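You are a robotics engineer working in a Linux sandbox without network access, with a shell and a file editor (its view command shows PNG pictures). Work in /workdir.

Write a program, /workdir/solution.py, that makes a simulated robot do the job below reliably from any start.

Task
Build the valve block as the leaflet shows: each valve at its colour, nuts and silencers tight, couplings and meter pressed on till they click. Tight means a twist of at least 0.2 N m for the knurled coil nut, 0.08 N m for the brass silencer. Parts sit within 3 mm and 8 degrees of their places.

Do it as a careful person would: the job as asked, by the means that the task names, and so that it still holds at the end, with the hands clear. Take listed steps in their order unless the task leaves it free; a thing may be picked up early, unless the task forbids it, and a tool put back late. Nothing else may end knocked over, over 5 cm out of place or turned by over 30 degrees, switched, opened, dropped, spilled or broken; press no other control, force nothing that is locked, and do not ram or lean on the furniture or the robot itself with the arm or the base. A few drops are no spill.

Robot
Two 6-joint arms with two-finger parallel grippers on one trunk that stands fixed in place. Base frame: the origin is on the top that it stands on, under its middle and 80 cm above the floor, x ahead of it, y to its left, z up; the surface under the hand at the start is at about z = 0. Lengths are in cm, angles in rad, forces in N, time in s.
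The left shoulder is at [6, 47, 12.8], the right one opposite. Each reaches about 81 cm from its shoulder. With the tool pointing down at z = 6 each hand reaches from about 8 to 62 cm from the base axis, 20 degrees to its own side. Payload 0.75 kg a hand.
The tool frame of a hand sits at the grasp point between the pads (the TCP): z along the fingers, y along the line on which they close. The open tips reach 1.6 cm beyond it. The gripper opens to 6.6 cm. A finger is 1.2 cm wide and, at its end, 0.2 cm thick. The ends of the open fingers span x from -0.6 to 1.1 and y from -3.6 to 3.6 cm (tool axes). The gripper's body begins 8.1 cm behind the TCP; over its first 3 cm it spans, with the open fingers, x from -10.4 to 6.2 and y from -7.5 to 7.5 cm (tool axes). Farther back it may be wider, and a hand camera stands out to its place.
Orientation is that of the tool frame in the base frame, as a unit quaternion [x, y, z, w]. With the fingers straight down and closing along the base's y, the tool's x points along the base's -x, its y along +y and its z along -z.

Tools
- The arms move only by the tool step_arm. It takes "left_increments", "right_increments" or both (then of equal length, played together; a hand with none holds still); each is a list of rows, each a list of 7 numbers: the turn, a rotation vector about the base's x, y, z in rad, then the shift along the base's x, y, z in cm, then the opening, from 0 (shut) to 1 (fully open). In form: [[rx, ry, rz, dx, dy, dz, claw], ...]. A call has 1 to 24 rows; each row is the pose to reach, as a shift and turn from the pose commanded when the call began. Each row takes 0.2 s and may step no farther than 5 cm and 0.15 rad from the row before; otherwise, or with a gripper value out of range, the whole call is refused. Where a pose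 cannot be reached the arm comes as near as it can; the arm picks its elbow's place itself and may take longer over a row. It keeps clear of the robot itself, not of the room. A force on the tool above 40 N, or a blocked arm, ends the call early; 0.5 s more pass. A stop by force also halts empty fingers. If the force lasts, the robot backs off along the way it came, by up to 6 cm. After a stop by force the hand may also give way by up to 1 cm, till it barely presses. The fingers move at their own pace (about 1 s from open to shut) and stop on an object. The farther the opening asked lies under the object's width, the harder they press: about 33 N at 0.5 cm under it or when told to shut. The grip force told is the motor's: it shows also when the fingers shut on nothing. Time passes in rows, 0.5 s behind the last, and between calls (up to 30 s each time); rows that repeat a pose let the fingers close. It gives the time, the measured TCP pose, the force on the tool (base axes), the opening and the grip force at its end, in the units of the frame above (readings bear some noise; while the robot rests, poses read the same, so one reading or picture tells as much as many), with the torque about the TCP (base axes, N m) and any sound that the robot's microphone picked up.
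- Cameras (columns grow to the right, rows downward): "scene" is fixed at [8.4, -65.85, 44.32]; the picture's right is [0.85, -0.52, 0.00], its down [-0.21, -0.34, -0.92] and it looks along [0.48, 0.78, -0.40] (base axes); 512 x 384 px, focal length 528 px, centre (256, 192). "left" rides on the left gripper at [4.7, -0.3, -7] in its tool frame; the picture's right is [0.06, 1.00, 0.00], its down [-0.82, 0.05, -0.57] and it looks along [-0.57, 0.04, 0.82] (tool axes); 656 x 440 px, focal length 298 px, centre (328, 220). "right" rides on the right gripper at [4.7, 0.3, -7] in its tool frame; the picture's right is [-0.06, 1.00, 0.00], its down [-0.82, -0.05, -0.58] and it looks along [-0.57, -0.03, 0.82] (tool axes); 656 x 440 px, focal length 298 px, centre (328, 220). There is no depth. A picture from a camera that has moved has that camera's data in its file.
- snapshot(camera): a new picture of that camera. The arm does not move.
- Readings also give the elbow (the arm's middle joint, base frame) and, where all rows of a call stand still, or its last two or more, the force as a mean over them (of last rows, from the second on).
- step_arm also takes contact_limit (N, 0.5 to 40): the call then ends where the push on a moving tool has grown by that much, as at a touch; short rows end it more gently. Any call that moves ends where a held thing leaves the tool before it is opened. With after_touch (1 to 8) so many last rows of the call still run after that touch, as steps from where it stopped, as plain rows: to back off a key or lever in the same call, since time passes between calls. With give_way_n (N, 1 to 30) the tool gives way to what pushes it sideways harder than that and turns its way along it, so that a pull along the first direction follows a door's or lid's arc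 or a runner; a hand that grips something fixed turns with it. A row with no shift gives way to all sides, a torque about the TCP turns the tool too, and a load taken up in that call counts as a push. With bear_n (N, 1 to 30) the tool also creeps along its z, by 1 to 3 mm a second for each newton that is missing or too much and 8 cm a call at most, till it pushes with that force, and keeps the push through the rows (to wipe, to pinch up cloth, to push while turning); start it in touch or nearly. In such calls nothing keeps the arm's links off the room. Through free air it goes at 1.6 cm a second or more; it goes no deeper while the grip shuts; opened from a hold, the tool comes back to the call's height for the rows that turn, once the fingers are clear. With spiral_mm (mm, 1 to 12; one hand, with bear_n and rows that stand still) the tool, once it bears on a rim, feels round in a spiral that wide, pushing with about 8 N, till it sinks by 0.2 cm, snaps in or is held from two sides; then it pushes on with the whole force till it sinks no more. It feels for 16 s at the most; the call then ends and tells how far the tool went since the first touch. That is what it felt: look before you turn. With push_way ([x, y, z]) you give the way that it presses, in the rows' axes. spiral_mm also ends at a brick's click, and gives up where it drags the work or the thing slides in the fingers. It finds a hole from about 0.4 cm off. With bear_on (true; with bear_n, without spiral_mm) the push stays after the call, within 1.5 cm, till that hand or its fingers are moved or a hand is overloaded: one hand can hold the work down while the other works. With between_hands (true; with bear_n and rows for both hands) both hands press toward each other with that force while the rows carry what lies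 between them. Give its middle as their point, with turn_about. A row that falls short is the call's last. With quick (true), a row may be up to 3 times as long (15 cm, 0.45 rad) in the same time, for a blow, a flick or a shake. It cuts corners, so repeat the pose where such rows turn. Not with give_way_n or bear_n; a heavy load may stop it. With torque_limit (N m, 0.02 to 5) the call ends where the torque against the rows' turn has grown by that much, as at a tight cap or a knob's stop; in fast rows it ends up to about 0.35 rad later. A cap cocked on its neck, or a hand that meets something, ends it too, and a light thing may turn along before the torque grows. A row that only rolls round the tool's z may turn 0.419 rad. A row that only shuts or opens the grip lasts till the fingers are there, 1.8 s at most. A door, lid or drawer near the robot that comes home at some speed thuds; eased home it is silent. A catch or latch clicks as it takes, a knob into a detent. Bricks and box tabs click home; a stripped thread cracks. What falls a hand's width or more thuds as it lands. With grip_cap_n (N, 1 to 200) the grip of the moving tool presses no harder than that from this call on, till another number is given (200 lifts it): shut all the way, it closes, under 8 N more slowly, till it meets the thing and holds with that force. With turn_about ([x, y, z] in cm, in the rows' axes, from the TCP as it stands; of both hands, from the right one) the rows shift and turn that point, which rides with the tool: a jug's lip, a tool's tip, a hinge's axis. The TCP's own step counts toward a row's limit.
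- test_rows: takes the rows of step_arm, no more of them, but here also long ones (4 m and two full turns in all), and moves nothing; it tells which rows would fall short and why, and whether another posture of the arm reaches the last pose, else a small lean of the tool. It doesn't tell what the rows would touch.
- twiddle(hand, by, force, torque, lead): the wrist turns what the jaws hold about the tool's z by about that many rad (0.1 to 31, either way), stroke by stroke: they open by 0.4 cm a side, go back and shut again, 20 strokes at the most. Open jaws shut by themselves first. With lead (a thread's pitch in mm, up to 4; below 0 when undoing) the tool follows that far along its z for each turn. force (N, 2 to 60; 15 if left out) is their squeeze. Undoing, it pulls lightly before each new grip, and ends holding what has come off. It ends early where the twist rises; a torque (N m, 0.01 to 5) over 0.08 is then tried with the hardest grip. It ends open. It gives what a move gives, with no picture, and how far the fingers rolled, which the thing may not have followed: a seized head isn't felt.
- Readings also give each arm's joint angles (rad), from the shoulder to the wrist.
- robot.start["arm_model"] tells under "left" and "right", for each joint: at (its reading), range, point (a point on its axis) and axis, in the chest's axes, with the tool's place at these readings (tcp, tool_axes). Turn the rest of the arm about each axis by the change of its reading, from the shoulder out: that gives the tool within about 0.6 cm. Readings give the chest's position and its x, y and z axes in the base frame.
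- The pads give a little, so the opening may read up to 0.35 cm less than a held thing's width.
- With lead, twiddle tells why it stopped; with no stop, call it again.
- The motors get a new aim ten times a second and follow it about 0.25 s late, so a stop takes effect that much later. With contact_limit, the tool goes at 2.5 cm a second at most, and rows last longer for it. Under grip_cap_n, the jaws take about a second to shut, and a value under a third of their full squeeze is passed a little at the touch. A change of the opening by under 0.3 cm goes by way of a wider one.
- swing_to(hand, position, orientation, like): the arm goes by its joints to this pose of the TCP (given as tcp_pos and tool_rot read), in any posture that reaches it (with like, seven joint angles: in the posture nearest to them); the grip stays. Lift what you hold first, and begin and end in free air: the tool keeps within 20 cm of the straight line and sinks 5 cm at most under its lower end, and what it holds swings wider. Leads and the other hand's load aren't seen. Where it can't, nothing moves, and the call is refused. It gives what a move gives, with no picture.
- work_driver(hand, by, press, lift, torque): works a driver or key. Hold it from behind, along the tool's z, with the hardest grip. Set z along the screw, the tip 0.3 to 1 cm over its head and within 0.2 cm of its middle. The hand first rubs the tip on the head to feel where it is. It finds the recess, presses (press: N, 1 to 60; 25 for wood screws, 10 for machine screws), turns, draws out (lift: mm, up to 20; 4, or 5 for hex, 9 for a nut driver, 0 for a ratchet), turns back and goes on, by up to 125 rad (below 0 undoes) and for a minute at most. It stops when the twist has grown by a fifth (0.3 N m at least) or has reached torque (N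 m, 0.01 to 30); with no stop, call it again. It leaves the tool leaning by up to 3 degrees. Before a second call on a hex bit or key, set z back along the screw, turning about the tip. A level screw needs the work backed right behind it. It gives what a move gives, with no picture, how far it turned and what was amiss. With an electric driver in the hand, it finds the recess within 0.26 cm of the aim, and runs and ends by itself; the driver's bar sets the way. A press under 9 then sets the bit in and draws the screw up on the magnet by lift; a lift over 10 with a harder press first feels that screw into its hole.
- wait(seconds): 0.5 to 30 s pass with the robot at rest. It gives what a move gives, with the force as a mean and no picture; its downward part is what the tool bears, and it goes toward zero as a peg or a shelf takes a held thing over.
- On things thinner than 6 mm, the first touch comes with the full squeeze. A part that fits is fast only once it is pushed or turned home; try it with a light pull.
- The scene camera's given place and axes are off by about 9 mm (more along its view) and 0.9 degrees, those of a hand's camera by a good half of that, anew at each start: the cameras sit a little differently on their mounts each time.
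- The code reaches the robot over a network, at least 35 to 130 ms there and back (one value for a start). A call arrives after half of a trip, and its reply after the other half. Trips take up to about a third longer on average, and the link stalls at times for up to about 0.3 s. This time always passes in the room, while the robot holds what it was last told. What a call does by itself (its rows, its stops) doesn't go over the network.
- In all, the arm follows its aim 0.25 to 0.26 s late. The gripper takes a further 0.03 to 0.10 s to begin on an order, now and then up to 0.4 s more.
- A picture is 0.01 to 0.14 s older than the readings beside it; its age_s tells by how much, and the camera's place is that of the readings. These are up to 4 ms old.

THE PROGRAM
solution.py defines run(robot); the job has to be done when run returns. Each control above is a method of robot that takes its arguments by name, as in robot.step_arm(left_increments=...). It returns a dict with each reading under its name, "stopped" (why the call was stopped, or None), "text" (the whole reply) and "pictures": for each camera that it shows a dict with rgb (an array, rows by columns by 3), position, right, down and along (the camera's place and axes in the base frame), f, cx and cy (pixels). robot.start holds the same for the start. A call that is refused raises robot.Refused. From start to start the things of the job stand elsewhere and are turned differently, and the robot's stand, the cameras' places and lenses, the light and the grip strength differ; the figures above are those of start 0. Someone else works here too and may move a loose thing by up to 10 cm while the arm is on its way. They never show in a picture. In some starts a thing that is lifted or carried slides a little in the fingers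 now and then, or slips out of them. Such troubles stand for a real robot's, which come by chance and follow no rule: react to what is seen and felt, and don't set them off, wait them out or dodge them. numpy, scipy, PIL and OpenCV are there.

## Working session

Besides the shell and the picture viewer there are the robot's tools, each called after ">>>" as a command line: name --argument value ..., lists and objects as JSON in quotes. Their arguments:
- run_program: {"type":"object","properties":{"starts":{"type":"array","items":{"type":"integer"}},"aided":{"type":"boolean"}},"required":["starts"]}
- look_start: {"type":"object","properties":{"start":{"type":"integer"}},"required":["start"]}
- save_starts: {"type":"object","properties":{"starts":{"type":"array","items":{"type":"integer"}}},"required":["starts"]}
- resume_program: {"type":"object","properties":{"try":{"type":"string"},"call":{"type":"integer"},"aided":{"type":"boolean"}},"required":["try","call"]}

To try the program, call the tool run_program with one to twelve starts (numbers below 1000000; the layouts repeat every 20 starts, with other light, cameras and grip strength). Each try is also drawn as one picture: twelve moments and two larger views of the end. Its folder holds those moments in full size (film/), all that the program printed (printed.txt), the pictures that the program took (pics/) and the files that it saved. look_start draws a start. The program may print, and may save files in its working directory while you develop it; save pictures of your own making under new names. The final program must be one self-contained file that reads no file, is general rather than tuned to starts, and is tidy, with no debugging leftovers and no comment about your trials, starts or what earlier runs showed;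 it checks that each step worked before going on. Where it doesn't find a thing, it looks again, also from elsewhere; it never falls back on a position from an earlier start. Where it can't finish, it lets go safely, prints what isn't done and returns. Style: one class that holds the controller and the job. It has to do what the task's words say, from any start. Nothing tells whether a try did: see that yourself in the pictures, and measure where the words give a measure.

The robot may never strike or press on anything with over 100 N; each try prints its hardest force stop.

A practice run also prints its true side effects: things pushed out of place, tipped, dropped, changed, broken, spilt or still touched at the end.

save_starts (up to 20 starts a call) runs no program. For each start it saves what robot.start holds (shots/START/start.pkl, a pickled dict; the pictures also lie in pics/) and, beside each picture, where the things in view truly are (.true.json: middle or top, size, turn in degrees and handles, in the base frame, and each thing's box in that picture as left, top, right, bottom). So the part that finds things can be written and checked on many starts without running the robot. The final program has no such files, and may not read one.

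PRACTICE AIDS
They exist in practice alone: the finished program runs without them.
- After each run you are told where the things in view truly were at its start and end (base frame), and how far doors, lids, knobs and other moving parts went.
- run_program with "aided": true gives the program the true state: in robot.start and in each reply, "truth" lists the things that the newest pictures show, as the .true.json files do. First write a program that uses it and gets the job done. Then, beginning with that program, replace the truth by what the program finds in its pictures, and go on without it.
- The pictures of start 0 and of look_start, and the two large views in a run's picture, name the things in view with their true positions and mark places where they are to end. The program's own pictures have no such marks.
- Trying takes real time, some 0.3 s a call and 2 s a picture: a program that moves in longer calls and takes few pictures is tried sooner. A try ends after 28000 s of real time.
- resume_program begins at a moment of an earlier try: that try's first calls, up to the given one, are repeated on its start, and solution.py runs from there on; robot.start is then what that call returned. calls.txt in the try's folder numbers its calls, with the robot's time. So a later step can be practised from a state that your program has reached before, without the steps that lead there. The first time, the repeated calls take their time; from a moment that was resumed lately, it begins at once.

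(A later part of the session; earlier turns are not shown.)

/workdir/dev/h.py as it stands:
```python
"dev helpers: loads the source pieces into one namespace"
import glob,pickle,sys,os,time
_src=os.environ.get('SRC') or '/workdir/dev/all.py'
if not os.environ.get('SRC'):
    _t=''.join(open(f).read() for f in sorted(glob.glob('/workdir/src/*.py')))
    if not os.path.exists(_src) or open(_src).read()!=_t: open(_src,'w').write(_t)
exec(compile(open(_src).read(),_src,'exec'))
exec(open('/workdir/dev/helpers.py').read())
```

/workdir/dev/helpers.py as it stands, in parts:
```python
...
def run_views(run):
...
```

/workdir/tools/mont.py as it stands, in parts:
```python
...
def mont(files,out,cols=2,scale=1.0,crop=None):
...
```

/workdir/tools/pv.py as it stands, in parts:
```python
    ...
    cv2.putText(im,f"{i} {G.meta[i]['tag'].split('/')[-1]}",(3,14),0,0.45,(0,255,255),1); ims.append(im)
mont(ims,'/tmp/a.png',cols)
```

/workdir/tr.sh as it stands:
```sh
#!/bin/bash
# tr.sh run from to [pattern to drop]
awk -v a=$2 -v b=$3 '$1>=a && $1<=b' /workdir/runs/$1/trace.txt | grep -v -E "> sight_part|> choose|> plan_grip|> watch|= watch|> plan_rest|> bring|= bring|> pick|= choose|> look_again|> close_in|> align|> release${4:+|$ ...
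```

```bash
cd /workdir; sort -k2 -n /tmp/mem.log | tail -2; for d in runs/017_*; do echo $d $(stat -c %y $d/solution.py | cut -c12-19) $(stat -c %y $d/views.pkl | cut -c12-19) $(tail -1 $d/calls.txt); done; ./tr.sh 017_start200 104 215 "note"
```

```text
14:07:08 1721 2263 3.90
14:06:38 1786 2198 2.29
runs/017_start200 14:04:36 14:21:00 212 324.3 s step_arm
runs/017_start201 14:05:09 14:23:33 272 380.8 s step_arm
runs/017_start202 14:04:36 14:25:49 319 447.7 s step_arm
runs/017_start203 14:05:43 14:25:21 288 434.1 s step_arm
runs/017_start204 14:05:45 14:28:17 380 552.5 s step_arm
runs/017_start205 14:05:10 14:05:14 1 1.8 s step_arm
runs/017_start206 14:05:42 14:22:58 225 350.9 s step_arm
runs/017_start210 14:05:07 14:24:03 294 431.2 s step_arm
runs/017_start211 14:05:41 14:24:50 243 380.6 s step_arm
runs/017_start212 14:04:36 14:26:12 356 435.0 s step_arm
runs/017_start213 14:05:11 14:23:07 235 392.7 s step_arm
runs/017_start216 14:04:36 14:23:21 266 397.8 s step_arm
 104 137.6 step l 8 <-9.37 10.95 4.89 y-15 t13.2> F [0.7, -0.3, -5.5] Mz -0.07 w 6.5 q6 0.95/0.96 
 104 137.6 > return_to coil@(0, 6.0, 3.2)
 105 140.0 step l 9 <0.40 6.10 9.96 y1 t0.5> F [-6.2, 7.9, -2.1] Mz 0.01 w 4.38 q6 0.87/0.86 
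 105 140.0 > inspect left coil@(0, 6.0, 3.2)
 106 140.0 = plan_grip {cost=3.15 hand=left grip=<0.30 -0.00 2.45 y-1 t0.0> direct=False width=3.00 opening=5.00} 
 107 143.0 step l 10 <-10.44 10.57 5.22 y0 t13.7> F [-0.3, -0.8, 3.9] Mz 0.07 w 4.99 q6 1.26/1.25 
 108 143.0 = sight_part {pose=<-9.97 10.68 0.47 y13 t3.5> score=0.63 count=133.20 level=-2.20 merit=0.37} [1.0s]
 108 143.0 = plan_grip {cost=0.38 hand=left grip=<-0.29 0.08 2.45 y165 t0.0> direct=True width=3.00 opening=5.00} 
 109 146.2 step l 6 <-9.69 10.77 2.58 y-1 t0.2> F [-3.9, 5.7, -0.4] Mz -0.03 w 4.99 q6 0.96/0.95 
 110 147.6 step l 4 <-9.56 10.64 0.25 y-2 t0.1> F [0.4, -0.5, 3.0] Mz 0.06 w 4.99 q6 0.95/0.95 
 112 148.8 step l 1 <-9.56 10.67 0.13 y-2 t0.2> F [-2.4, 3.4, 3.7] Mz 0.03 w 2.9 q6 0.95/0.95 
 112 148.8 = close_in {kind=coil pose=<0.23 -0.00 2.44 y165 t0.0> width=2.90} 
 113 150.6 step l 6 <-9.60 10.76 4.38 y-2 t0.1> F [1.0, -1.4, -4.8] Mz 0.03 w 2.9 q6 0.95/0.95 
 113 150.6 = pick (left, True) [1.7s]
 113 150.6 > start_on_peg left coil@(0, 6.0, 3.2)
 114 152.8 step l 8 <0.25 6.03 10.83 y-0 t0.8> F [-6.5, 8.5, -4.4] Mz 0.03 w 2.9 q6 0.85/0.85 
 115 152.8 held <0.13 0.01 2.55 y165 t0.8> part at <0.09 6.01 8.26 y-165 t1.4> drift [-0. -0.06 -0.02] TRUE [35.0, 11.0, 14.2] y-1.0 t1 foot 8.40
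 116 154.0 step l 1 <0.24 5.88 11.05 y0 t0.4> F [8.9, -10.2, 1.2] Mz -0.03 w 2.9 q6 0.87/0.87 
 117 154.9 step l 2 <0.10 5.98 10.17 y0 t0.8> F [8.6, -10.3, 0.6] Mz 0.0 w 2.9 q6 0.87/0.87 
 118 154.9 held <0.13 0.01 2.55 y165 t0.8> part at <0.05 5.99 7.65 y-165 t0.3> drift [ 0.04 -0.02 0.03] TRUE [34.9, 11.0, 13.6] y-1.0 t1 foot 7.80
 119 156.7 step l 5 <0.12 5.99 8.84 y0 t1.2> F [0.8, -1.9, 2.7] Mz -0.01 w 2.9 q6 0.87/0.86 
 120 156.7 held <0.13 0.01 2.55 y165 t0.8> part at <0.02 5.96 6.30 y-165 t0.4> drift [-0.03 -0.03 0.01] TRUE [34.9, 11.0, 12.3] y-1.0 t1 foot 6.40
 120 156.7 = start_on_peg True 
 120 156.7 > slide_home left coil@(0, 6.0, 3.2)
 121 158.7 step l 6 <0.13 6.07 6.06 y-0 t0.9> F [1.9, -0.8, 3.6] Mz 0.01 w 2.9 q6 0.86/0.86 
 122 158.7 held <0.12 0.01 2.55 y165 t0.8> part at <0.06 6.05 3.50 y-165 t0.3> drift [ 0.01 -0.02 -0.02] TRUE [34.9, 11.0, 9.5] y-1.0 t1 foot 3.60
 122 158.7 = slide_home True 
 123 160.4 step l 3 <0.07 6.14 5.77 y-0 t0.9> F [1.9, -1.6, 3.7] Mz 0.01 w 4.4 q6 0.87/0.86 
 124 162.6 step l 8 <-0.08 6.19 10.91 y-0 t0.5> F [1.3, -2.0, -4.6] Mz 0.0 w 4.4 q6 0.86/0.86 
 124 162.6 > inspect left coil@(0, 6.0, 3.2)
 125 162.6 = inspect <0.00 6.01 3.07 y0 t0.1> 
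 125 162.6 = fill True [3.9s]
 125 162.6 PRINT coil fitted
 125 162.6 > fill nut@(0, 6.0, 5.8)
 125 162.6 CHECKPOINT c9 125
 125 162.6 = plan_grip {cost=4.65 hand=right grip=<-0.40 -0.23 1.89 y30 t30.0> direct=False width=2.60 opening=4.60} 
 125 162.6 > park left
 126 165.6 step l 10 <-13.02 32.77 21.32 y-1 t1.6> F [4.9, -2.4, 2.8] Mz -0.04 w 4.4 q6 0.48/0.48 
 127 169.6 step r 17 <16.69 -9.82 2.78 y28 t29.2> F [1.8, 1.9, 2.7] Mz -0.04 w 4.61 q6 0.43/0.45 
 128 169.6 = sight_part {pose=<20.17 -8.09 -3.09 y-6 t1.1> score=0.78 count=95.50 level=-3.10 merit=0.60} 
 128 169.6 = plan_grip {cost=4.73 hand=right grip=<-0.40 -0.23 1.89 y30 t30.0> direct=False width=2.60 opening=4.60} 
 129 171.5 step r 3 <18.30 -9.00 0.49 y24 t29.5> F [-10.8, -12.5, 0.4] Mz 0.03 w 4.61 q6 0.52/0.54 
 130 172.3 step r 1 <18.51 -8.83 1.02 y24 t30.1> F [-10.8, -11.2, -1.0] Mz 0.06 w 4.61 q6 0.52/0.54 
 131 173.7 step r 4 <19.74 -8.18 -1.17 y24 t30.2> F [-11.9, -12.2, 0.3] Mz -0.04 w 4.61 q6 0.51/0.52 
 133 175.0 step r 1 <19.78 -8.05 -1.11 y24 t30.5> F [-12.1, -12.5, 0.3] Mz 0.05 w 2.43 q6 0.51/0.52 
 133 175.0 = close_in {kind=nut pose=<0.54 0.00 1.90 y30 t30.0> width=2.43} 
 134 176.8 step r 6 <19.64 -8.07 2.60 y24 t29.9> F [1.5, 1.7, -5.7] Mz 0.0 w 2.43 q6 0.48/0.49 
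 134 176.8 = pick (right, False) 
 134 176.8 > put_down right nut@(0, 6.0, 5.8)
 134 176.8 = plan_rest <-8.37 -5.50 -2.20 y-15 t0.0> 
 135 180.1 step r 13 <-7.11 -4.43 9.17 y14 t31.4> F [0.0, 0.4, 3.3] Mz -0.13 w 2.43 q6 1.27/1.28 
 136 180.1 held <0.71 -0.02 1.90 y30 t30.0> part at <-6.87 -4.31 7.22 y-15 t1.7> drift [-0.13 0.01 0.05] TRUE [28.2, 0.7, 12.5] y24.0 t1 foot 7.20
 137 182.2 step r 6 <-8.76 -5.64 1.34 y15 t30.5> F [-0.5, 1.6, 2.4] Mz -0.14 w 2.43 q6 1.43/1.43 
 138 183.6 step r 4 <-8.77 -5.79 -0.19 y15 t30.3> F [-1.0, 0.0, 5.3] Mz -0.16 w 2.43 q6 1.45/1.45 
 139 184.9 step r 3 <-8.77 -5.84 -0.37 y15 t30.2> F [-0.7, -1.7, 3.6] Mz -0.01 w 3.94 q6 1.45/1.45 
 140 187.1 step r 8 <-8.85 -6.06 4.51 y15 t29.8> F [0.0, 0.8, -6.6] Mz 0.11 w 3.94 q6 1.36/1.35 
 140 187.1 = plan_grip {cost=0.05 hand=left grip=<0.05 0.00 2.00 y0 t0.0> direct=True width=2.60 opening=4.60} 
 140 187.1 > park right
 141 190.8 step r 15 <-13.51 -42.99 21.82 y-0 t2.0> F [3.1, 3.6, 2.9] Mz -0.05 w 3.94 q6 0.55/0.55 
 142 194.6 step l 16 <-8.46 -5.09 4.81 y-15 t0.4> F [0.6, -0.7, 3.5] Mz -0.02 w 4.58 q6 0.86/0.86 
 143 194.6 = sight_part {pose=<-8.40 -5.64 -2.14 y-1 t4.3> score=0.89 count=114.00 level=-2.20 merit=0.84} 
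 143 194.6 = plan_grip {cost=0.03 hand=left grip=<0.05 -0.01 2.00 y-15 t0.0> direct=True width=2.60 opening=4.60} 
 144 196.2 step l 3 <-8.48 -5.65 2.20 y-16 t0.2> F [-0.1, 0.1, 3.0] Mz 0.04 w 4.58 q6 0.85/0.85 
 145 197.6 step l 4 <-8.51 -5.56 -0.48 y-16 t0.3> F [1.1, -1.3, 2.9] Mz 0.04 w 4.58 q6 0.85/0.85 
 146 198.3 step l 1 <-8.47 -5.62 -0.56 y-16 t0.2> F [0.4, -1.9, -3.6] Mz -0.01 w 4.58 q6 0.85/0.85 
 147 199.1 step l 1 <-8.46 -5.60 -0.46 y-16 t0.2> F [-1.6, 1.2, -4.1] Mz -0.07 w 4.58 q6 0.86/0.85 
 148 199.9 step l 1 <-8.44 -5.60 -0.34 y-16 t0.2> F [-0.4, 1.9, -3.3] Mz -0.04 w 4.58 q6 0.85/0.85 
 150 201.1 step l 1 <-8.39 -5.68 -0.30 y-16 t0.4> F [4.3, -9.9, -0.1] Mz -0.02 w 2.42 q6 0.85/0.85 
 150 201.1 = close_in {kind=nut pose=<0.01 0.00 1.86 y-15 t0.0> width=2.42} 
 151 203.0 step l 6 <-8.43 -5.60 3.80 y-16 t0.3> F [0.6, -2.3, -5.1] Mz 0.01 w 2.42 q6 0.85/0.85 
 151 203.0 = pick (left, True) 
 151 203.0 > start_on_peg left nut@(0, 6.0, 5.8)
 152 205.2 step l 8 <0.30 5.80 11.16 y0 t0.2> F [7.6, -11.4, 0.8] Mz -0.01 w 2.42 q6 0.86/0.86 
 153 205.2 held <-0.02 0.01 2.05 y-15 t1.2> part at <0.53 5.71 9.13 y15 t1.1> drift [ 0.2 -0.1 0.01] TRUE [35.4, 10.8, 14.5] y44.0 t0 foot 9.20
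 154 206.5 step l 2 <-0.10 6.01 11.03 y-0 t1.2> F [8.9, -11.1, 1.2] Mz -0.01 w 2.42 q6 0.87/0.87 
 155 207.8 step l 3 <-0.11 6.07 9.71 y0 t1.5> F [0.6, -1.5, 3.9] Mz -0.02 w 2.42 q6 0.88/0.87 
 156 207.8 held <-0.02 0.01 2.05 y-15 t1.2> part at <-0.07 6.09 7.69 y15 t0.3> drift [-0.03 0.01 0.03] TRUE [34.8, 11.1, 13.0] y45.0 t2 foot 7.70
 157 226.1 step l 2 {'bear_n': 6, 'spiral_mm': 3} <0.07 6.06 8.38 y0 t2.2> F [-1.1, -0.6, 11.9] Mz -0.04 w 2.42 q6 0.88/0.87 ['the left tool went since the first touch: [0.08, 0.03, -0.16]']
 158 226.1 held <-0.02 0.01 1.90 y-15 t1.2> part at <0.10 5.99 6.43 y15 t1.4> drift [-0.06 -0.04 -0.05] TRUE [35.0, 11.0, 11.8] y45.0 t0 foot 6.50
 158 226.1 = start_on_peg True 
 158 226.1 > screw_home left nut@(0, 6.0, 5.8)
 159 229.6 step l 13 {'torque_limit': 0.15000000000000002} <0.03 5.89 8.14 y147 t1.6> F [-3.3, 2.7, 5.7] Mz -0.01 w 2.42 q6 -2.85/-2.85 
 159 229.6 > wind_back left nut@(0, 6.0, 5.8) 6.36
 160 230.6 step l 1 <0.07 5.95 7.81 y146 t1.3> F [-2.0, 1.5, 1.6] Mz 0.0 w 4.02 q6 -2.86/-2.85 
 161 233.9 step l 14 <-0.03 6.13 7.48 y113 t0.9> F [-2.1, 1.8, 0.3] Mz 0.02 w 4.02 q6 2.83/2.85 
 161 233.9 > regrip left nut@(0, 6.0, 5.8) <0.00 6.00 6.36 y0 t0.0> 1.97
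 162 234.7 step l 1 <-0.02 6.35 8.00 y113 t0.3> F [-4.9, 6.2, -2.3] Mz -0.04 w 4.02 q6 2.83/2.84 
 163 235.5 step l 1 <-0.00 6.22 7.41 y113 t1.1> F [-5.9, 7.8, -2.3] Mz -0.01 w 4.02 q6 2.83/2.84 
 164 236.3 step l 1 <0.07 6.13 7.54 y113 t1.0> F [-1.8, 1.6, -3.9] Mz -0.04 w 4.02 q6 2.83/2.84 
 165 237.1 step l 1 <-0.06 6.00 7.88 y113 t0.8> F [3.8, -4.6, -3.5] Mz 0.01 w 4.02 q6 2.83/2.84 
 167 238.0 step l 1 <-0.10 6.00 8.28 y113 t0.3> F [1.2, -1.2, -5.5] Mz 0.01 w 4.02 q6 2.83/2.84 
 169 239.2 step l 1 <-0.03 5.99 8.43 y113 t0.1> F [5.8, -6.5, -1.0] Mz 0.02 w 2.43 q6 2.83/2.84 
 169 239.2 = close_in {kind=nut pose=<0.09 0.00 1.92 y113 t0.0> width=2.43} 
 170 243.6 step l 19 {'torque_limit': 0.15000000000000002} <-0.25 6.00 8.38 y147 t0.6> F [0.3, -1.1, 0.6] Mz 0.01 w 2.43 q6 -2.85/-2.85 
 170 243.6 > wind_back left nut@(0, 6.0, 5.8) 6.24
 171 244.6 step l 1 <-0.22 5.95 8.41 y147 t0.6> F [1.9, -3.0, -2.8] Mz 0.03 w 4.03 q6 -2.85/-2.85 
 172 248.0 step l 14 <-0.09 5.78 8.78 y113 t0.4> F [-1.6, 0.8, -2.9] Mz -0.07 w 4.03 q6 2.83/2.85 
 172 248.0 > regrip left nut@(0, 6.0, 5.8) <0.00 6.00 6.24 y0 t0.0> 1.97
 173 248.9 step l 1 <0.11 5.94 8.53 y113 t0.6> F [0.7, -1.5, 3.4] Mz -0.03 w 4.03 q6 2.83/2.84 
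 174 249.7 step l 1 <0.09 6.06 8.33 y113 t0.2> F [-1.2, 2.2, 0.6] Mz -0.04 w 4.03 q6 2.83/2.84 
 176 250.8 step l 1 <-0.16 5.92 8.31 y113 t0.2> F [-2.2, 2.0, 1.5] Mz 0.02 w 2.43 q6 2.83/2.84 
 176 250.8 = close_in {kind=nut pose=<-0.05 -0.00 2.08 y113 t0.0> width=2.43} 
 177 255.3 step l 19 {'torque_limit': 0.15000000000000002} <-0.10 5.94 8.18 y147 t0.4> F [0.4, -2.6, 2.9] Mz 0.05 w 2.43 q6 -2.85/-2.85 
 177 255.3 > wind_back left nut@(0, 6.0, 5.8) 6.13
 178 256.3 step l 1 <-0.03 5.99 8.17 y147 t0.4> F [1.8, -1.6, 2.4] Mz 0.04 w 4.03 q6 -2.85/-2.85 
 179 259.6 step l 14 <-0.12 6.08 8.02 y113 t0.6> F [-1.8, 1.2, 0.3] Mz -0.02 w 4.03 q6 2.84/2.85 
 179 259.6 > regrip left nut@(0, 6.0, 5.8) <0.00 6.00 6.13 y0 t0.0> 1.98
 181 260.9 step l 1 <-0.22 6.02 8.02 y113 t0.5> F [0.3, 0.7, 1.2] Mz -0.03 w 2.46 q6 2.84/2.85 
 181 260.9 = close_in {kind=nut pose=<0.06 0.00 1.88 y113 t0.0> width=2.46} 
 182 266.0 step l 20 {'torque_limit': 0.15000000000000002} <-0.18 5.96 7.94 y147 t0.9> F [0.2, -2.4, 3.2] Mz -0.01 w 2.46 q6 -2.85/-2.85 
 182 266.0 > wind_back left nut@(0, 6.0, 5.8) 6.02
 183 267.0 step l 1 <-0.08 5.98 7.90 y147 t0.7> F [3.1, -3.8, 3.3] Mz 0.01 w 3.97 q6 -2.85/-2.85 
 184 270.4 step l 14 <-0.11 6.13 7.92 y113 t0.7> F [-1.6, 1.4, -1.1] Mz -0.02 w 3.97 q6 2.83/2.85 
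 184 270.4 > regrip left nut@(0, 6.0, 5.8) <0.00 6.00 6.02 y0 t0.0> 1.97
 186 271.6 step l 1 <-0.22 6.05 7.92 y113 t0.8> F [-2.1, 1.7, 0.2] Mz 0.0 w 2.48 q6 2.83/2.85 
 186 271.6 = close_in {kind=nut pose=<0.06 0.00 1.90 y113 t0.0> width=2.48} 
 187 277.0 step l 20 {'torque_limit': 0.15000000000000002} <-0.21 6.02 7.81 y147 t1.0> F [1.7, -4.4, 1.6] Mz 0.0 w 2.46 q6 -2.85/-2.85 
 187 277.0 > wind_back left nut@(0, 6.0, 5.8) 5.90
 188 278.0 step l 1 <-0.13 6.05 7.81 y147 t1.0> F [2.4, -3.6, 1.4] Mz 0.02 w 3.97 q6 -2.85/-2.85 
 189 281.5 step l 14 <-0.07 6.11 7.89 y113 t0.7> F [0.6, 0.0, -0.1] Mz 0.01 w 3.97 q6 2.83/2.85 
 189 281.5 > regrip left nut@(0, 6.0, 5.8) <0.00 6.00 5.90 y0 t0.0> 1.97
 191 282.6 step l 1 <-0.19 6.00 7.81 y113 t0.6> F [3.7, -6.6, 3.4] Mz -0.01 w 2.48 q6 2.84/2.85 
 191 282.6 = close_in {kind=nut pose=<0.02 0.00 1.98 y113 t0.0> width=2.48} 
 192 288.9 step l 24 {'torque_limit': 0.15000000000000002} <-0.10 6.02 7.75 y-156 t1.1> F [3.3, -5.6, 3.1] Mz 0.05 w 2.48 q6 -1.86/-1.87 
 193 290.5 step l 5 {'torque_limit': 0.15000000000000002} <-0.15 6.01 7.75 y147 t0.9> F [-2.4, 1.2, -0.5] Mz 0.0 w 2.48 q6 -2.85/-2.85 
 193 290.5 > wind_back left nut@(0, 6.0, 5.8) 5.80
 194 291.5 step l 1 <-0.08 6.08 7.74 y147 t0.9> F [1.3, -1.7, 0.4] Mz 0.04 w 3.98 q6 -2.86/-2.85 
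 195 294.9 step l 14 <-0.07 6.09 7.91 y113 t0.8> F [3.0, -3.3, 1.6] Mz 0.04 w 3.98 q6 2.84/2.85 
 195 294.9 > regrip left nut@(0, 6.0, 5.8) <0.00 6.00 5.80 y0 t0.0> 1.98
 197 296.2 step l 1 <-0.16 6.00 7.84 y113 t0.6> F [3.5, -5.6, 2.9] Mz 0.0 w 2.48 q6 2.84/2.85 
 197 296.2 = close_in {kind=nut pose=<-0.02 0.00 2.13 y113 t0.0> width=2.48} 
 198 301.6 step l 24 {'torque_limit': 0.15000000000000002} <-0.04 6.04 7.79 y-157 t1.2> F [4.3, -6.1, 1.8] Mz 0.01 w 2.48 q6 -1.87/-1.87 
 199 303.2 step l 5 {'torque_limit': 0.15000000000000002} <-0.08 5.97 7.77 y148 t0.8> F [1.8, -4.6, 1.0] Mz 0.13 w 2.43 q6 -2.84/-2.85 
 199 303.2 > wind_back left nut@(0, 6.0, 5.8) 5.80
 200 304.4 step l 1 <-0.04 6.03 7.76 y147 t0.8> F [1.7, -0.5, -1.5] Mz 0.04 w 4.02 q6 -2.86/-2.85 
 201 307.8 step l 14 <-0.13 6.09 7.92 y113 t0.8> F [2.5, -3.4, 1.2] Mz 0.06 w 4.02 q6 2.83/2.85 
 201 307.8 > regrip left nut@(0, 6.0, 5.8) <0.00 6.00 5.80 y0 t0.0> 1.97
 203 309.1 step l 1 <-0.16 6.05 7.90 y113 t0.8> F [2.7, -4.2, 2.9] Mz -0.02 w 2.42 q6 2.84/2.85 
 203 309.1 = close_in {kind=nut pose=<0.08 0.00 2.12 y113 t0.0> width=2.42} 
 204 310.1 step l 24 {'torque_limit': 0.15000000000000002} <-0.17 6.03 7.90 y108 t0.6> F [5.6, -6.3, 3.9] Mz -0.23 w 2.42 q6 2.75/2.75 row 3 : the torque grew by the amount asked
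 204 310.1 > tighten left 0.20
 205 311.6 step l 5 <-0.17 6.04 7.90 y106 t0.7> F [1.0, -1.1, -0.2] Mz 0.24 w 2.42 q6 2.71/2.66 
 206 313.2 step l 5 <-0.16 6.04 7.90 y101 t0.6> F [5.8, -6.3, 3.9] Mz 0.24 w 2.42 q6 2.62/2.57 
 207 314.8 step l 5 <-0.17 6.07 7.91 y96 t0.6> F [-1.0, 1.9, 0.7] Mz 0.29 w 2.43 q6 2.53/2.48 
 208 316.4 step l 5 <-0.17 6.07 7.91 y91 t0.7> F [-5.0, 5.3, -0.6] Mz 0.36 w 2.43 q6 2.45/2.39 
 208 316.4 = tighten True 
 208 316.4 = screw_home True [1.3s]
 209 317.7 step l 3 <-0.18 6.08 7.93 y89 t0.6> F [-1.9, 3.4, -0.6] Mz 0.03 w 3.94 q6 2.42/2.39 
 210 319.9 step l 8 <-0.17 5.95 12.93 y89 t1.2> F [0.8, -2.3, -5.3] Mz 0.01 w 3.94 q6 2.41/2.39 
 210 319.9 > inspect left nut@(0, 6.0, 5.8)
 211 319.9 = inspect <-0.00 6.00 5.82 y0 t0.0> 
 211 319.9 = fill True [4.3s]
 211 319.9 PRINT nut fitted
 211 319.9 > park left
 212 324.3 step l 18 <-12.60 32.81 21.24 y-1 t0.8> F [4.1, -2.9, 1.9] Mz 0.01 w 3.94 q6 0.49/0.46 
 212 324.3 PRINT The valve block is built.
```

```bash
cd /workdir; for r in 201:226 202:249 203:235 210:228 213:187 211:224 216:227 204:150 210:72 200:102; do s=${r%:*}; n=${r#*:}; echo == $s; ./tr.sh 017_start$s $((n-7)) $n "! |let_go|PRINT" | cut -c1-150; done; python - <<'E'
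import sys; sys.path.insert(0,'/workdir/dev')
from h import *
ims=[]
for s,n in ((201,226),(202,249),(203,235),(210,228),(213,187),(211,224),(216,227),(204,150),(210,72),(200,102)):
    G=run_views(f'017_start{s}'); im=(255*(G(n).rgb/255.)**.75).astype(np.uint8)[100:400,200:456].copy(); cv2.putText(im,f'{s}:{n}',(3,14),0,.5,(0,255,255),1); ims.append(im)
mont(ims,'/tmp/a.png',5)
E
```

```text
== 201
 219 307.5 step r 1 <-0.04 -0.55 7.99 y-104 t0.2> F [-0.7, -0.9, -5.1] Mz 0.04 w 3.98 q6 2.84/2.85 
 220 311.0 step r 14 <0.09 -0.47 8.82 y-138 t0.8> F [6.0, 8.6, 2.4] Mz 0.0 w 3.98 q6 -2.85/-2.85 
 220 311.0 > regrip right nut@(0, 0.0, 5.8) <0.00 0.00 5.80 y0 t0.0> -2.40
 221 311.8 step r 1 <-0.05 -0.27 8.74 y-137 t0.8> F [-6.9, -12.3, -1.8] Mz 0.03 w 3.98 q6 -2.84/-2.84 
 222 312.5 step r 1 <-0.05 -0.03 7.96 y-137 t0.1> F [-9.7, -15.6, -5.2] Mz -0.01 w 3.98 q6 -2.84/-2.83 
 223 313.2 step r 1 <0.04 0.13 7.93 y-137 t0.5> F [2.9, 5.5, 3.6] Mz 0.03 w 3.98 q6 -2.84/-2.83 
 224 314.0 step r 1 <-0.09 0.08 7.93 y-137 t0.2> F [2.0, 2.6, 4.1] Mz -0.03 w 3.98 q6 -2.84/-2.83 
 226 314.0 note close 0.21 <-0.07 0.36 5.91 y4 t15.6>
== 202
 242 341.3 step r 20 {'torque_limit': 0.15000000000000002} <0.02 0.21 8.25 y-110 t0.8> F [-2.7, -4.4, -6.4] Mz 0.06 w 2.31 q6 2.85/2.85 
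 242 341.3 > wind_back right nut@(0, 0.0, 5.8) 6.17
 243 342.4 step r 1 <0.08 0.12 8.28 y-110 t0.8> F [2.8, 4.8, -1.4] Mz -0.03 w 3.99 q6 2.85/2.85 
 244 345.8 step r 14 <0.38 -0.02 8.91 y-144 t1.0> F [3.5, 2.7, -0.1] Mz 0.01 w 3.99 q6 -2.84/-2.85 
 244 345.8 > regrip right nut@(0, 0.0, 5.8) <0.00 0.00 6.17 y0 t0.0> -2.51
 245 346.6 step r 1 <-0.02 0.17 8.47 y-144 t0.5> F [0.4, -0.1, 2.9] Mz 0.02 w 3.99 q6 -2.83/-2.84 
 246 347.3 step r 1 <-0.26 0.06 8.02 y-144 t0.4> F [1.3, 0.3, 2.1] Mz -0.01 w 3.99 q6 -2.83/-2.84 
 247 348.1 step r 1 <-0.19 -0.09 8.03 y-144 t0.4> F [-3.4, -5.6, -0.6] Mz 0.02 w 3.99 q6 -2.83/-2.84 
 248 348.8 step r 1 <-0.01 -0.11 8.06 y-144 t0.3> F [-7.7, -9.3, -2.6] Mz 0.0 w 3.99 q6 -2.83/-2.84 
 249 348.8 note close 0.24 <0.18 0.10 6.19 y7 t5.0>
== 203
 228 336.1 step l 1 <-0.44 -6.13 8.36 y108 t0.2> F [3.8, -5.9, 1.0] Mz -0.02 w 2.46 q6 2.86/2.85 
 228 336.1 = close_in {kind=nut pose=<0.06 0.00 1.98 y108 t0.0> width=2.46} 
 229 340.7 step l 20 {'torque_limit': 0.15000000000000002} <-0.69 -6.01 8.48 y142 t0.5> F [-4.8, 6.3, -5.9] Mz 0.02 w 2.43 q6 -2.84/-2.85 
 229 340.7 > wind_back left nut@(0, -6.0, 5.8) 6.19
 230 341.7 step l 1 <-0.50 -6.11 8.73 y141 t0.6> F [-2.3, 3.4, -4.5] Mz 0.01 w 4.02 q6 -2.85/-2.85 
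 231 345.3 step l 14 <-0.31 -5.95 9.11 y108 t0.8> F [-1.3, 3.5, -2.6] Mz 0.02 w 4.02 q6 2.85/2.85 
 231 345.3 > regrip left nut@(0, -6.0, 5.8) <0.00 -6.00 6.19 y0 t0.0> 1.88
 232 346.1 step l 1 <0.04 -5.96 8.96 y108 t0.7> F [-7.6, 10.5, -2.8] Mz 0.0 w 4.05 q6 2.85/2.84 
 233 347.1 step l 1 <0.05 -6.10 8.70 y107 t0.9> F [-2.1, 3.8, 0.5] Mz 0.02 w 4.02 q6 2.84/2.84 
 234 347.9 step l 1 <-0.03 -6.00 8.20 y108 t0.1> F [-5.3, 8.5, -1.2] Mz 0.0 w 4.02 q6 2.84/2.84 
 235 347.9 note close 0.22 <0.12 -6.07 6.19 y-2 t1.9>
== 210
 221 316.9 step r 1 <-0.33 -6.45 8.39 y-154 t0.4> F [5.6, 4.5, 0.0] Mz 0.03 w 2.48 q6 -2.83/-2.80 
 221 316.9 = close_in {kind=nut pose=<0.00 0.00 2.03 y-154 t0.0> width=2.48} 
 222 321.3 step r 19 {'torque_limit': 0.15000000000000002} <-0.67 -6.59 8.34 y-117 t0.6> F [-4.2, -5.0, -2.6] Mz 0.05 w 2.48 q6 2.81/2.85 
 222 321.3 > wind_back right nut@(0, -6.0, 5.8) 6.27
 223 322.3 step r 1 <-0.59 -6.47 8.46 y-117 t0.6> F [-2.3, -3.2, -3.3] Mz -0.01 w 3.98 q6 2.82/2.85 
 224 325.7 step r 14 <-0.60 -6.41 8.42 y-151 t0.3> F [-1.0, -1.6, -3.1] Mz 0.02 w 3.98 q6 -2.87/-2.85 
 224 325.7 > regrip right nut@(0, -6.0, 5.8) <0.00 -6.00 6.27 y0 t0.0> -2.64
 225 326.5 step r 1 <-0.33 -6.15 8.28 y-151 t0.2> F [-6.1, -7.0, -2.3] Mz -0.01 w 3.98 q6 -2.87/-2.85 
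 226 327.3 step r 1 <-0.07 -5.99 8.36 y-151 t0.0> F [-5.7, -6.1, -2.4] Mz 0.0 w 3.98 q6 -2.88/-2.86 
 228 327.3 note close 0.32 <-0.00 -5.98 6.28 y-0 t7.9>
== 213
 180 294.9 step l 20 {'torque_limit': 0.15000000000000002} <-0.37 6.38 8.26 y138 t0.7> F [-5.4, 5.6, -6.5] Mz 0.1 w 2.47 q6 -2.84/-2.85 ['stops so far
 180 294.9 > wind_back left nut@(0, 6.0, 5.8) 6.22
 181 295.9 step l 1 <-0.06 6.37 8.57 y138 t0.7> F [0.4, 1.1, -1.9] Mz 0.01 w 3.97 q6 -2.84/-2.85 ['stops so far: 1, the hardest at 44 N']
 182 299.4 step l 14 <-0.04 6.37 8.82 y104 t0.7> F [-0.7, 1.5, -2.3] Mz 0.02 w 3.97 q6 2.86/2.85 ['stops so far: 1, the hardest at 44 N']
 182 299.4 > regrip left nut@(0, 6.0, 5.8) <0.00 6.00 6.22 y0 t0.0> 1.81
 183 300.3 step l 1 <0.04 6.02 8.69 y104 t0.7> F [-4.9, 8.2, -2.1] Mz 0.01 w 3.97 q6 2.86/2.85 ['stops so far: 1, the hardest at 44 N']
 184 301.1 step l 1 <-0.04 5.95 8.42 y104 t0.3> F [-5.7, 8.6, -2.0] Mz 0.04 w 3.97 q6 2.86/2.85 ['stops so far: 1, the hardest at 44 N']
 185 302.0 step l 1 <-0.03 5.94 8.41 y104 t0.3> F [-3.0, 6.3, 0.1] Mz -0.01 w 3.97 q6 2.86/2.85 ['stops so far: 1, the hardest at 44 N']
 186 302.9 step l 1 <-0.03 5.94 8.40 y103 t0.3> F [-1.5, 0.2, 1.7] Mz -0.03 w 3.97 q6 2.86/2.84 ['stops so far: 1, the hardest at 44 N']
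 187 302.9 note close 0.33 <-0.11 5.79 6.24 y14 t6.8>
== 211
 217 340.0 step r 1 <0.56 -12.19 2.83 y-103 t0.6> F [2.1, 3.5, -2.1] Mz 0.04 w 3.01 q6 2.85/2.85 
 218 341.8 step r 6 <0.57 -12.37 5.12 y-103 t1.0> F [-0.1, 0.2, -5.6] Mz -0.04 w 3.01 q6 2.85/2.85 
 219 345.2 step r 14 <0.85 -11.96 5.59 y-137 t0.3> F [5.4, 8.7, -0.1] Mz -0.02 w 3.01 q6 -2.83/-2.85 
 219 345.2 > regrip right silencer@(1.1, -11.8, 0) <1.10 -11.80 0.03 y0 t0.0> -2.39
 220 346.1 step r 1 <1.17 -11.77 4.94 y-137 t0.6> F [0.0, 1.2, 3.0] Mz 0.02 w 3.01 q6 -2.85/-2.85 
 221 347.5 step r 4 <1.20 -11.75 2.77 y-137 t0.3> F [1.1, 1.2, 4.4] Mz 0.0 w 3.01 q6 -2.84/-2.84 
 222 348.3 step r 1 <1.09 -11.81 2.75 y-137 t0.2> F [5.0, 9.2, -2.4] Mz -0.01 w 3.01 q6 -2.83/-2.84 
 224 348.3 note close 0.32 <0.97 -11.98 0.03 y25 t0.7>
== 216
 220 323.4 step r 6 <-4.99 -12.11 5.45 y-108 t0.3> F [-0.2, 1.7, -5.6] Mz 0.05 w 3.0 q6 2.87/2.85 
 221 326.9 step r 14 <-4.92 -12.11 5.86 y-142 t0.3> F [0.8, -0.2, -3.2] Mz 0.0 w 3.0 q6 -2.83/-2.85 
 221 326.9 > regrip right silencer@(-4.1, -11.8, 0) <-4.10 -11.80 0.18 y0 t0.0> -2.48
 222 327.9 step r 1 <-4.19 -11.94 5.28 y-142 t0.6> F [-6.3, -6.7, -1.1] Mz 0.02 w 3.0 q6 -2.84/-2.86 
 223 328.7 step r 1 <-4.15 -11.89 4.86 y-142 t0.2> F [-5.4, -6.9, -0.1] Mz -0.02 w 3.0 q6 -2.84/-2.86 
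 224 329.9 step r 3 <-3.99 -11.72 3.18 y-142 t0.3> F [1.8, 2.5, 4.2] Mz -0.01 w 3.0 q6 -2.84/-2.86 
 225 330.7 step r 1 <-4.08 -11.84 2.88 y-142 t0.2> F [2.4, 1.8, 3.6] Mz 0.0 w 3.0 q6 -2.84/-2.85 
 227 330.7 note close 0.20 <-4.51 -11.64 0.17 y19 t1.0>
== 204
 143 228.7 step r 14 <0.19 -11.85 5.03 y-154 t0.5> F [7.7, 6.2, -1.2] Mz 0.03 w 3.06 q6 -2.87/-2.85 
 143 228.7 > regrip right silencer@(1.1, -11.8, 0) <1.10 -11.80 0.00 y0 t0.0> -2.68
 144 229.5 step r 1 <0.68 -11.95 4.58 y-153 t0.3> F [-5.8, -4.7, -0.1] Mz 0.02 w 3.06 q6 -2.88/-2.86 
 145 230.2 step r 1 <1.03 -11.85 4.59 y-154 t0.3> F [-6.9, -5.3, -0.6] Mz 0.01 w 3.06 q6 -2.88/-2.86 
 146 231.4 step r 3 <1.31 -11.69 2.96 y-154 t0.7> F [1.1, 1.7, 3.8] Mz 0.06 w 3.06 q6 -2.88/-2.86 
 147 232.2 step r 1 <1.25 -11.75 2.83 y-154 t0.4> F [1.0, 1.0, 2.7] Mz -0.03 w 3.06 q6 -2.88/-2.86 
 148 233.0 step r 1 <1.08 -11.89 2.69 y-154 t0.1> F [0.1, -0.3, 0.7] Mz -0.03 w 3.06 q6 -2.88/-2.85 
 150 233.0 note close 0.23 <0.74 -11.97 -0.01 y8 t1.1>
== 210
 65 104.1 = sight_part {pose=<-19.25 9.65 -4.48 y-1 t1.6> score=0.75 count=133.00 level=-4.50 merit=0.75} 
 65 104.1 = plan_grip {cost=0.70 hand=right grip=<0.30 0.00 1.58 y0 t0.0> direct=True width=3.20 opening=5.20} 
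 66 105.7 step r 3 <-19.08 9.50 -0.53 y-1 t0.3> F [0.0, 1.5, 3.2] Mz 0.06 w 5.2 q6 1.31/1.31 
 67 107.0 step r 4 <-19.05 9.55 -3.13 y-1 t0.3> F [0.0, 2.8, 3.3] Mz 0.04 w 5.2 q6 1.31/1.30 
 68 107.8 step r 1 <-19.06 9.56 -3.14 y-1 t0.2> F [1.5, 8.0, -3.8] Mz 0.06 w 5.2 q6 1.32/1.30 
 69 108.6 step r 1 <-19.03 9.46 -3.10 y-1 t0.4> F [-0.1, -1.2, -3.6] Mz -0.05 w 5.2 q6 1.32/1.30 
 70 109.4 step r 1 <-18.98 9.46 -3.07 y-0 t0.4> F [-1.5, -2.2, -4.2] Mz -0.02 w 5.2 q6 1.31/1.30 
 71 110.2 step r 1 <-18.90 9.54 -3.06 y-1 t0.2> F [0.5, 0.2, -2.9] Mz -0.02 w 5.2 q6 1.31/1.30 
 72 110.2 note close 0.02 <-19.21 9.41 -4.50 y-5 t0.8>
== 200
 95 125.2 step l 3 <0.18 6.10 2.73 y0 t2.1> F [1.7, -1.4, 3.5] Mz -0.04 w 4.59 q6 0.84/0.84 
 96 127.4 step l 8 <0.02 6.06 7.77 y-0 t2.5> F [0.8, -2.0, -5.3] Mz -0.01 w 4.59 q6 0.84/0.85 
 96 127.4 > inspect left blue valve@(0, 6.0, 0.6)
 97 127.4 note inspect 0.85 <-0.00 6.01 0.58 y-1 t0.2>
 97 127.4 = inspect <-0.00 6.01 0.58 y-1 t0.2> 
 97 127.4 = fill True [1.8s]
 97 127.4 > fill coil@(0, 6.0, 3.2)
 97 127.4 CHECKPOINT c6 97
 97 127.4 = plan_grip {cost=0.02 hand=left grip=<0.29 -0.08 2.45 y-15 t0.0> direct=True width=3.00 opening=5.00} 
 98 130.3 step l 9 <-9.26 10.36 6.42 y-15 t0.6> F [1.4, -0.5, 3.2] Mz 0.03 w 4.99 q6 0.72/0.72 
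 99 130.3 = sight_part {pose=<-8.99 10.66 -2.77 y1 t13.3> score=0.75 count=111.00 level=-3.10 merit=0.74} 
 99 130.3 = plan_grip {cost=3.40 hand=left grip=<0.29 -0.08 2.46 y-16 t0.0> direct=False width=3.00 opening=5.00} 
 100 132.6 step l 5 <-10.00 10.54 2.30 y-15 t13.2> F [3.7, -7.7, -1.1] Mz 0.05 w 4.99 q6 1.00/1.01 
 101 134.0 step l 4 <-9.36 10.69 -0.35 y-15 t13.6> F [0.4, -0.5, 4.6] Mz 0.08 w 4.99 q6 1.02/1.02 
 102 134.0 note close 0.32 <-9.00 10.39 -2.81 y-13 t6.9>
```

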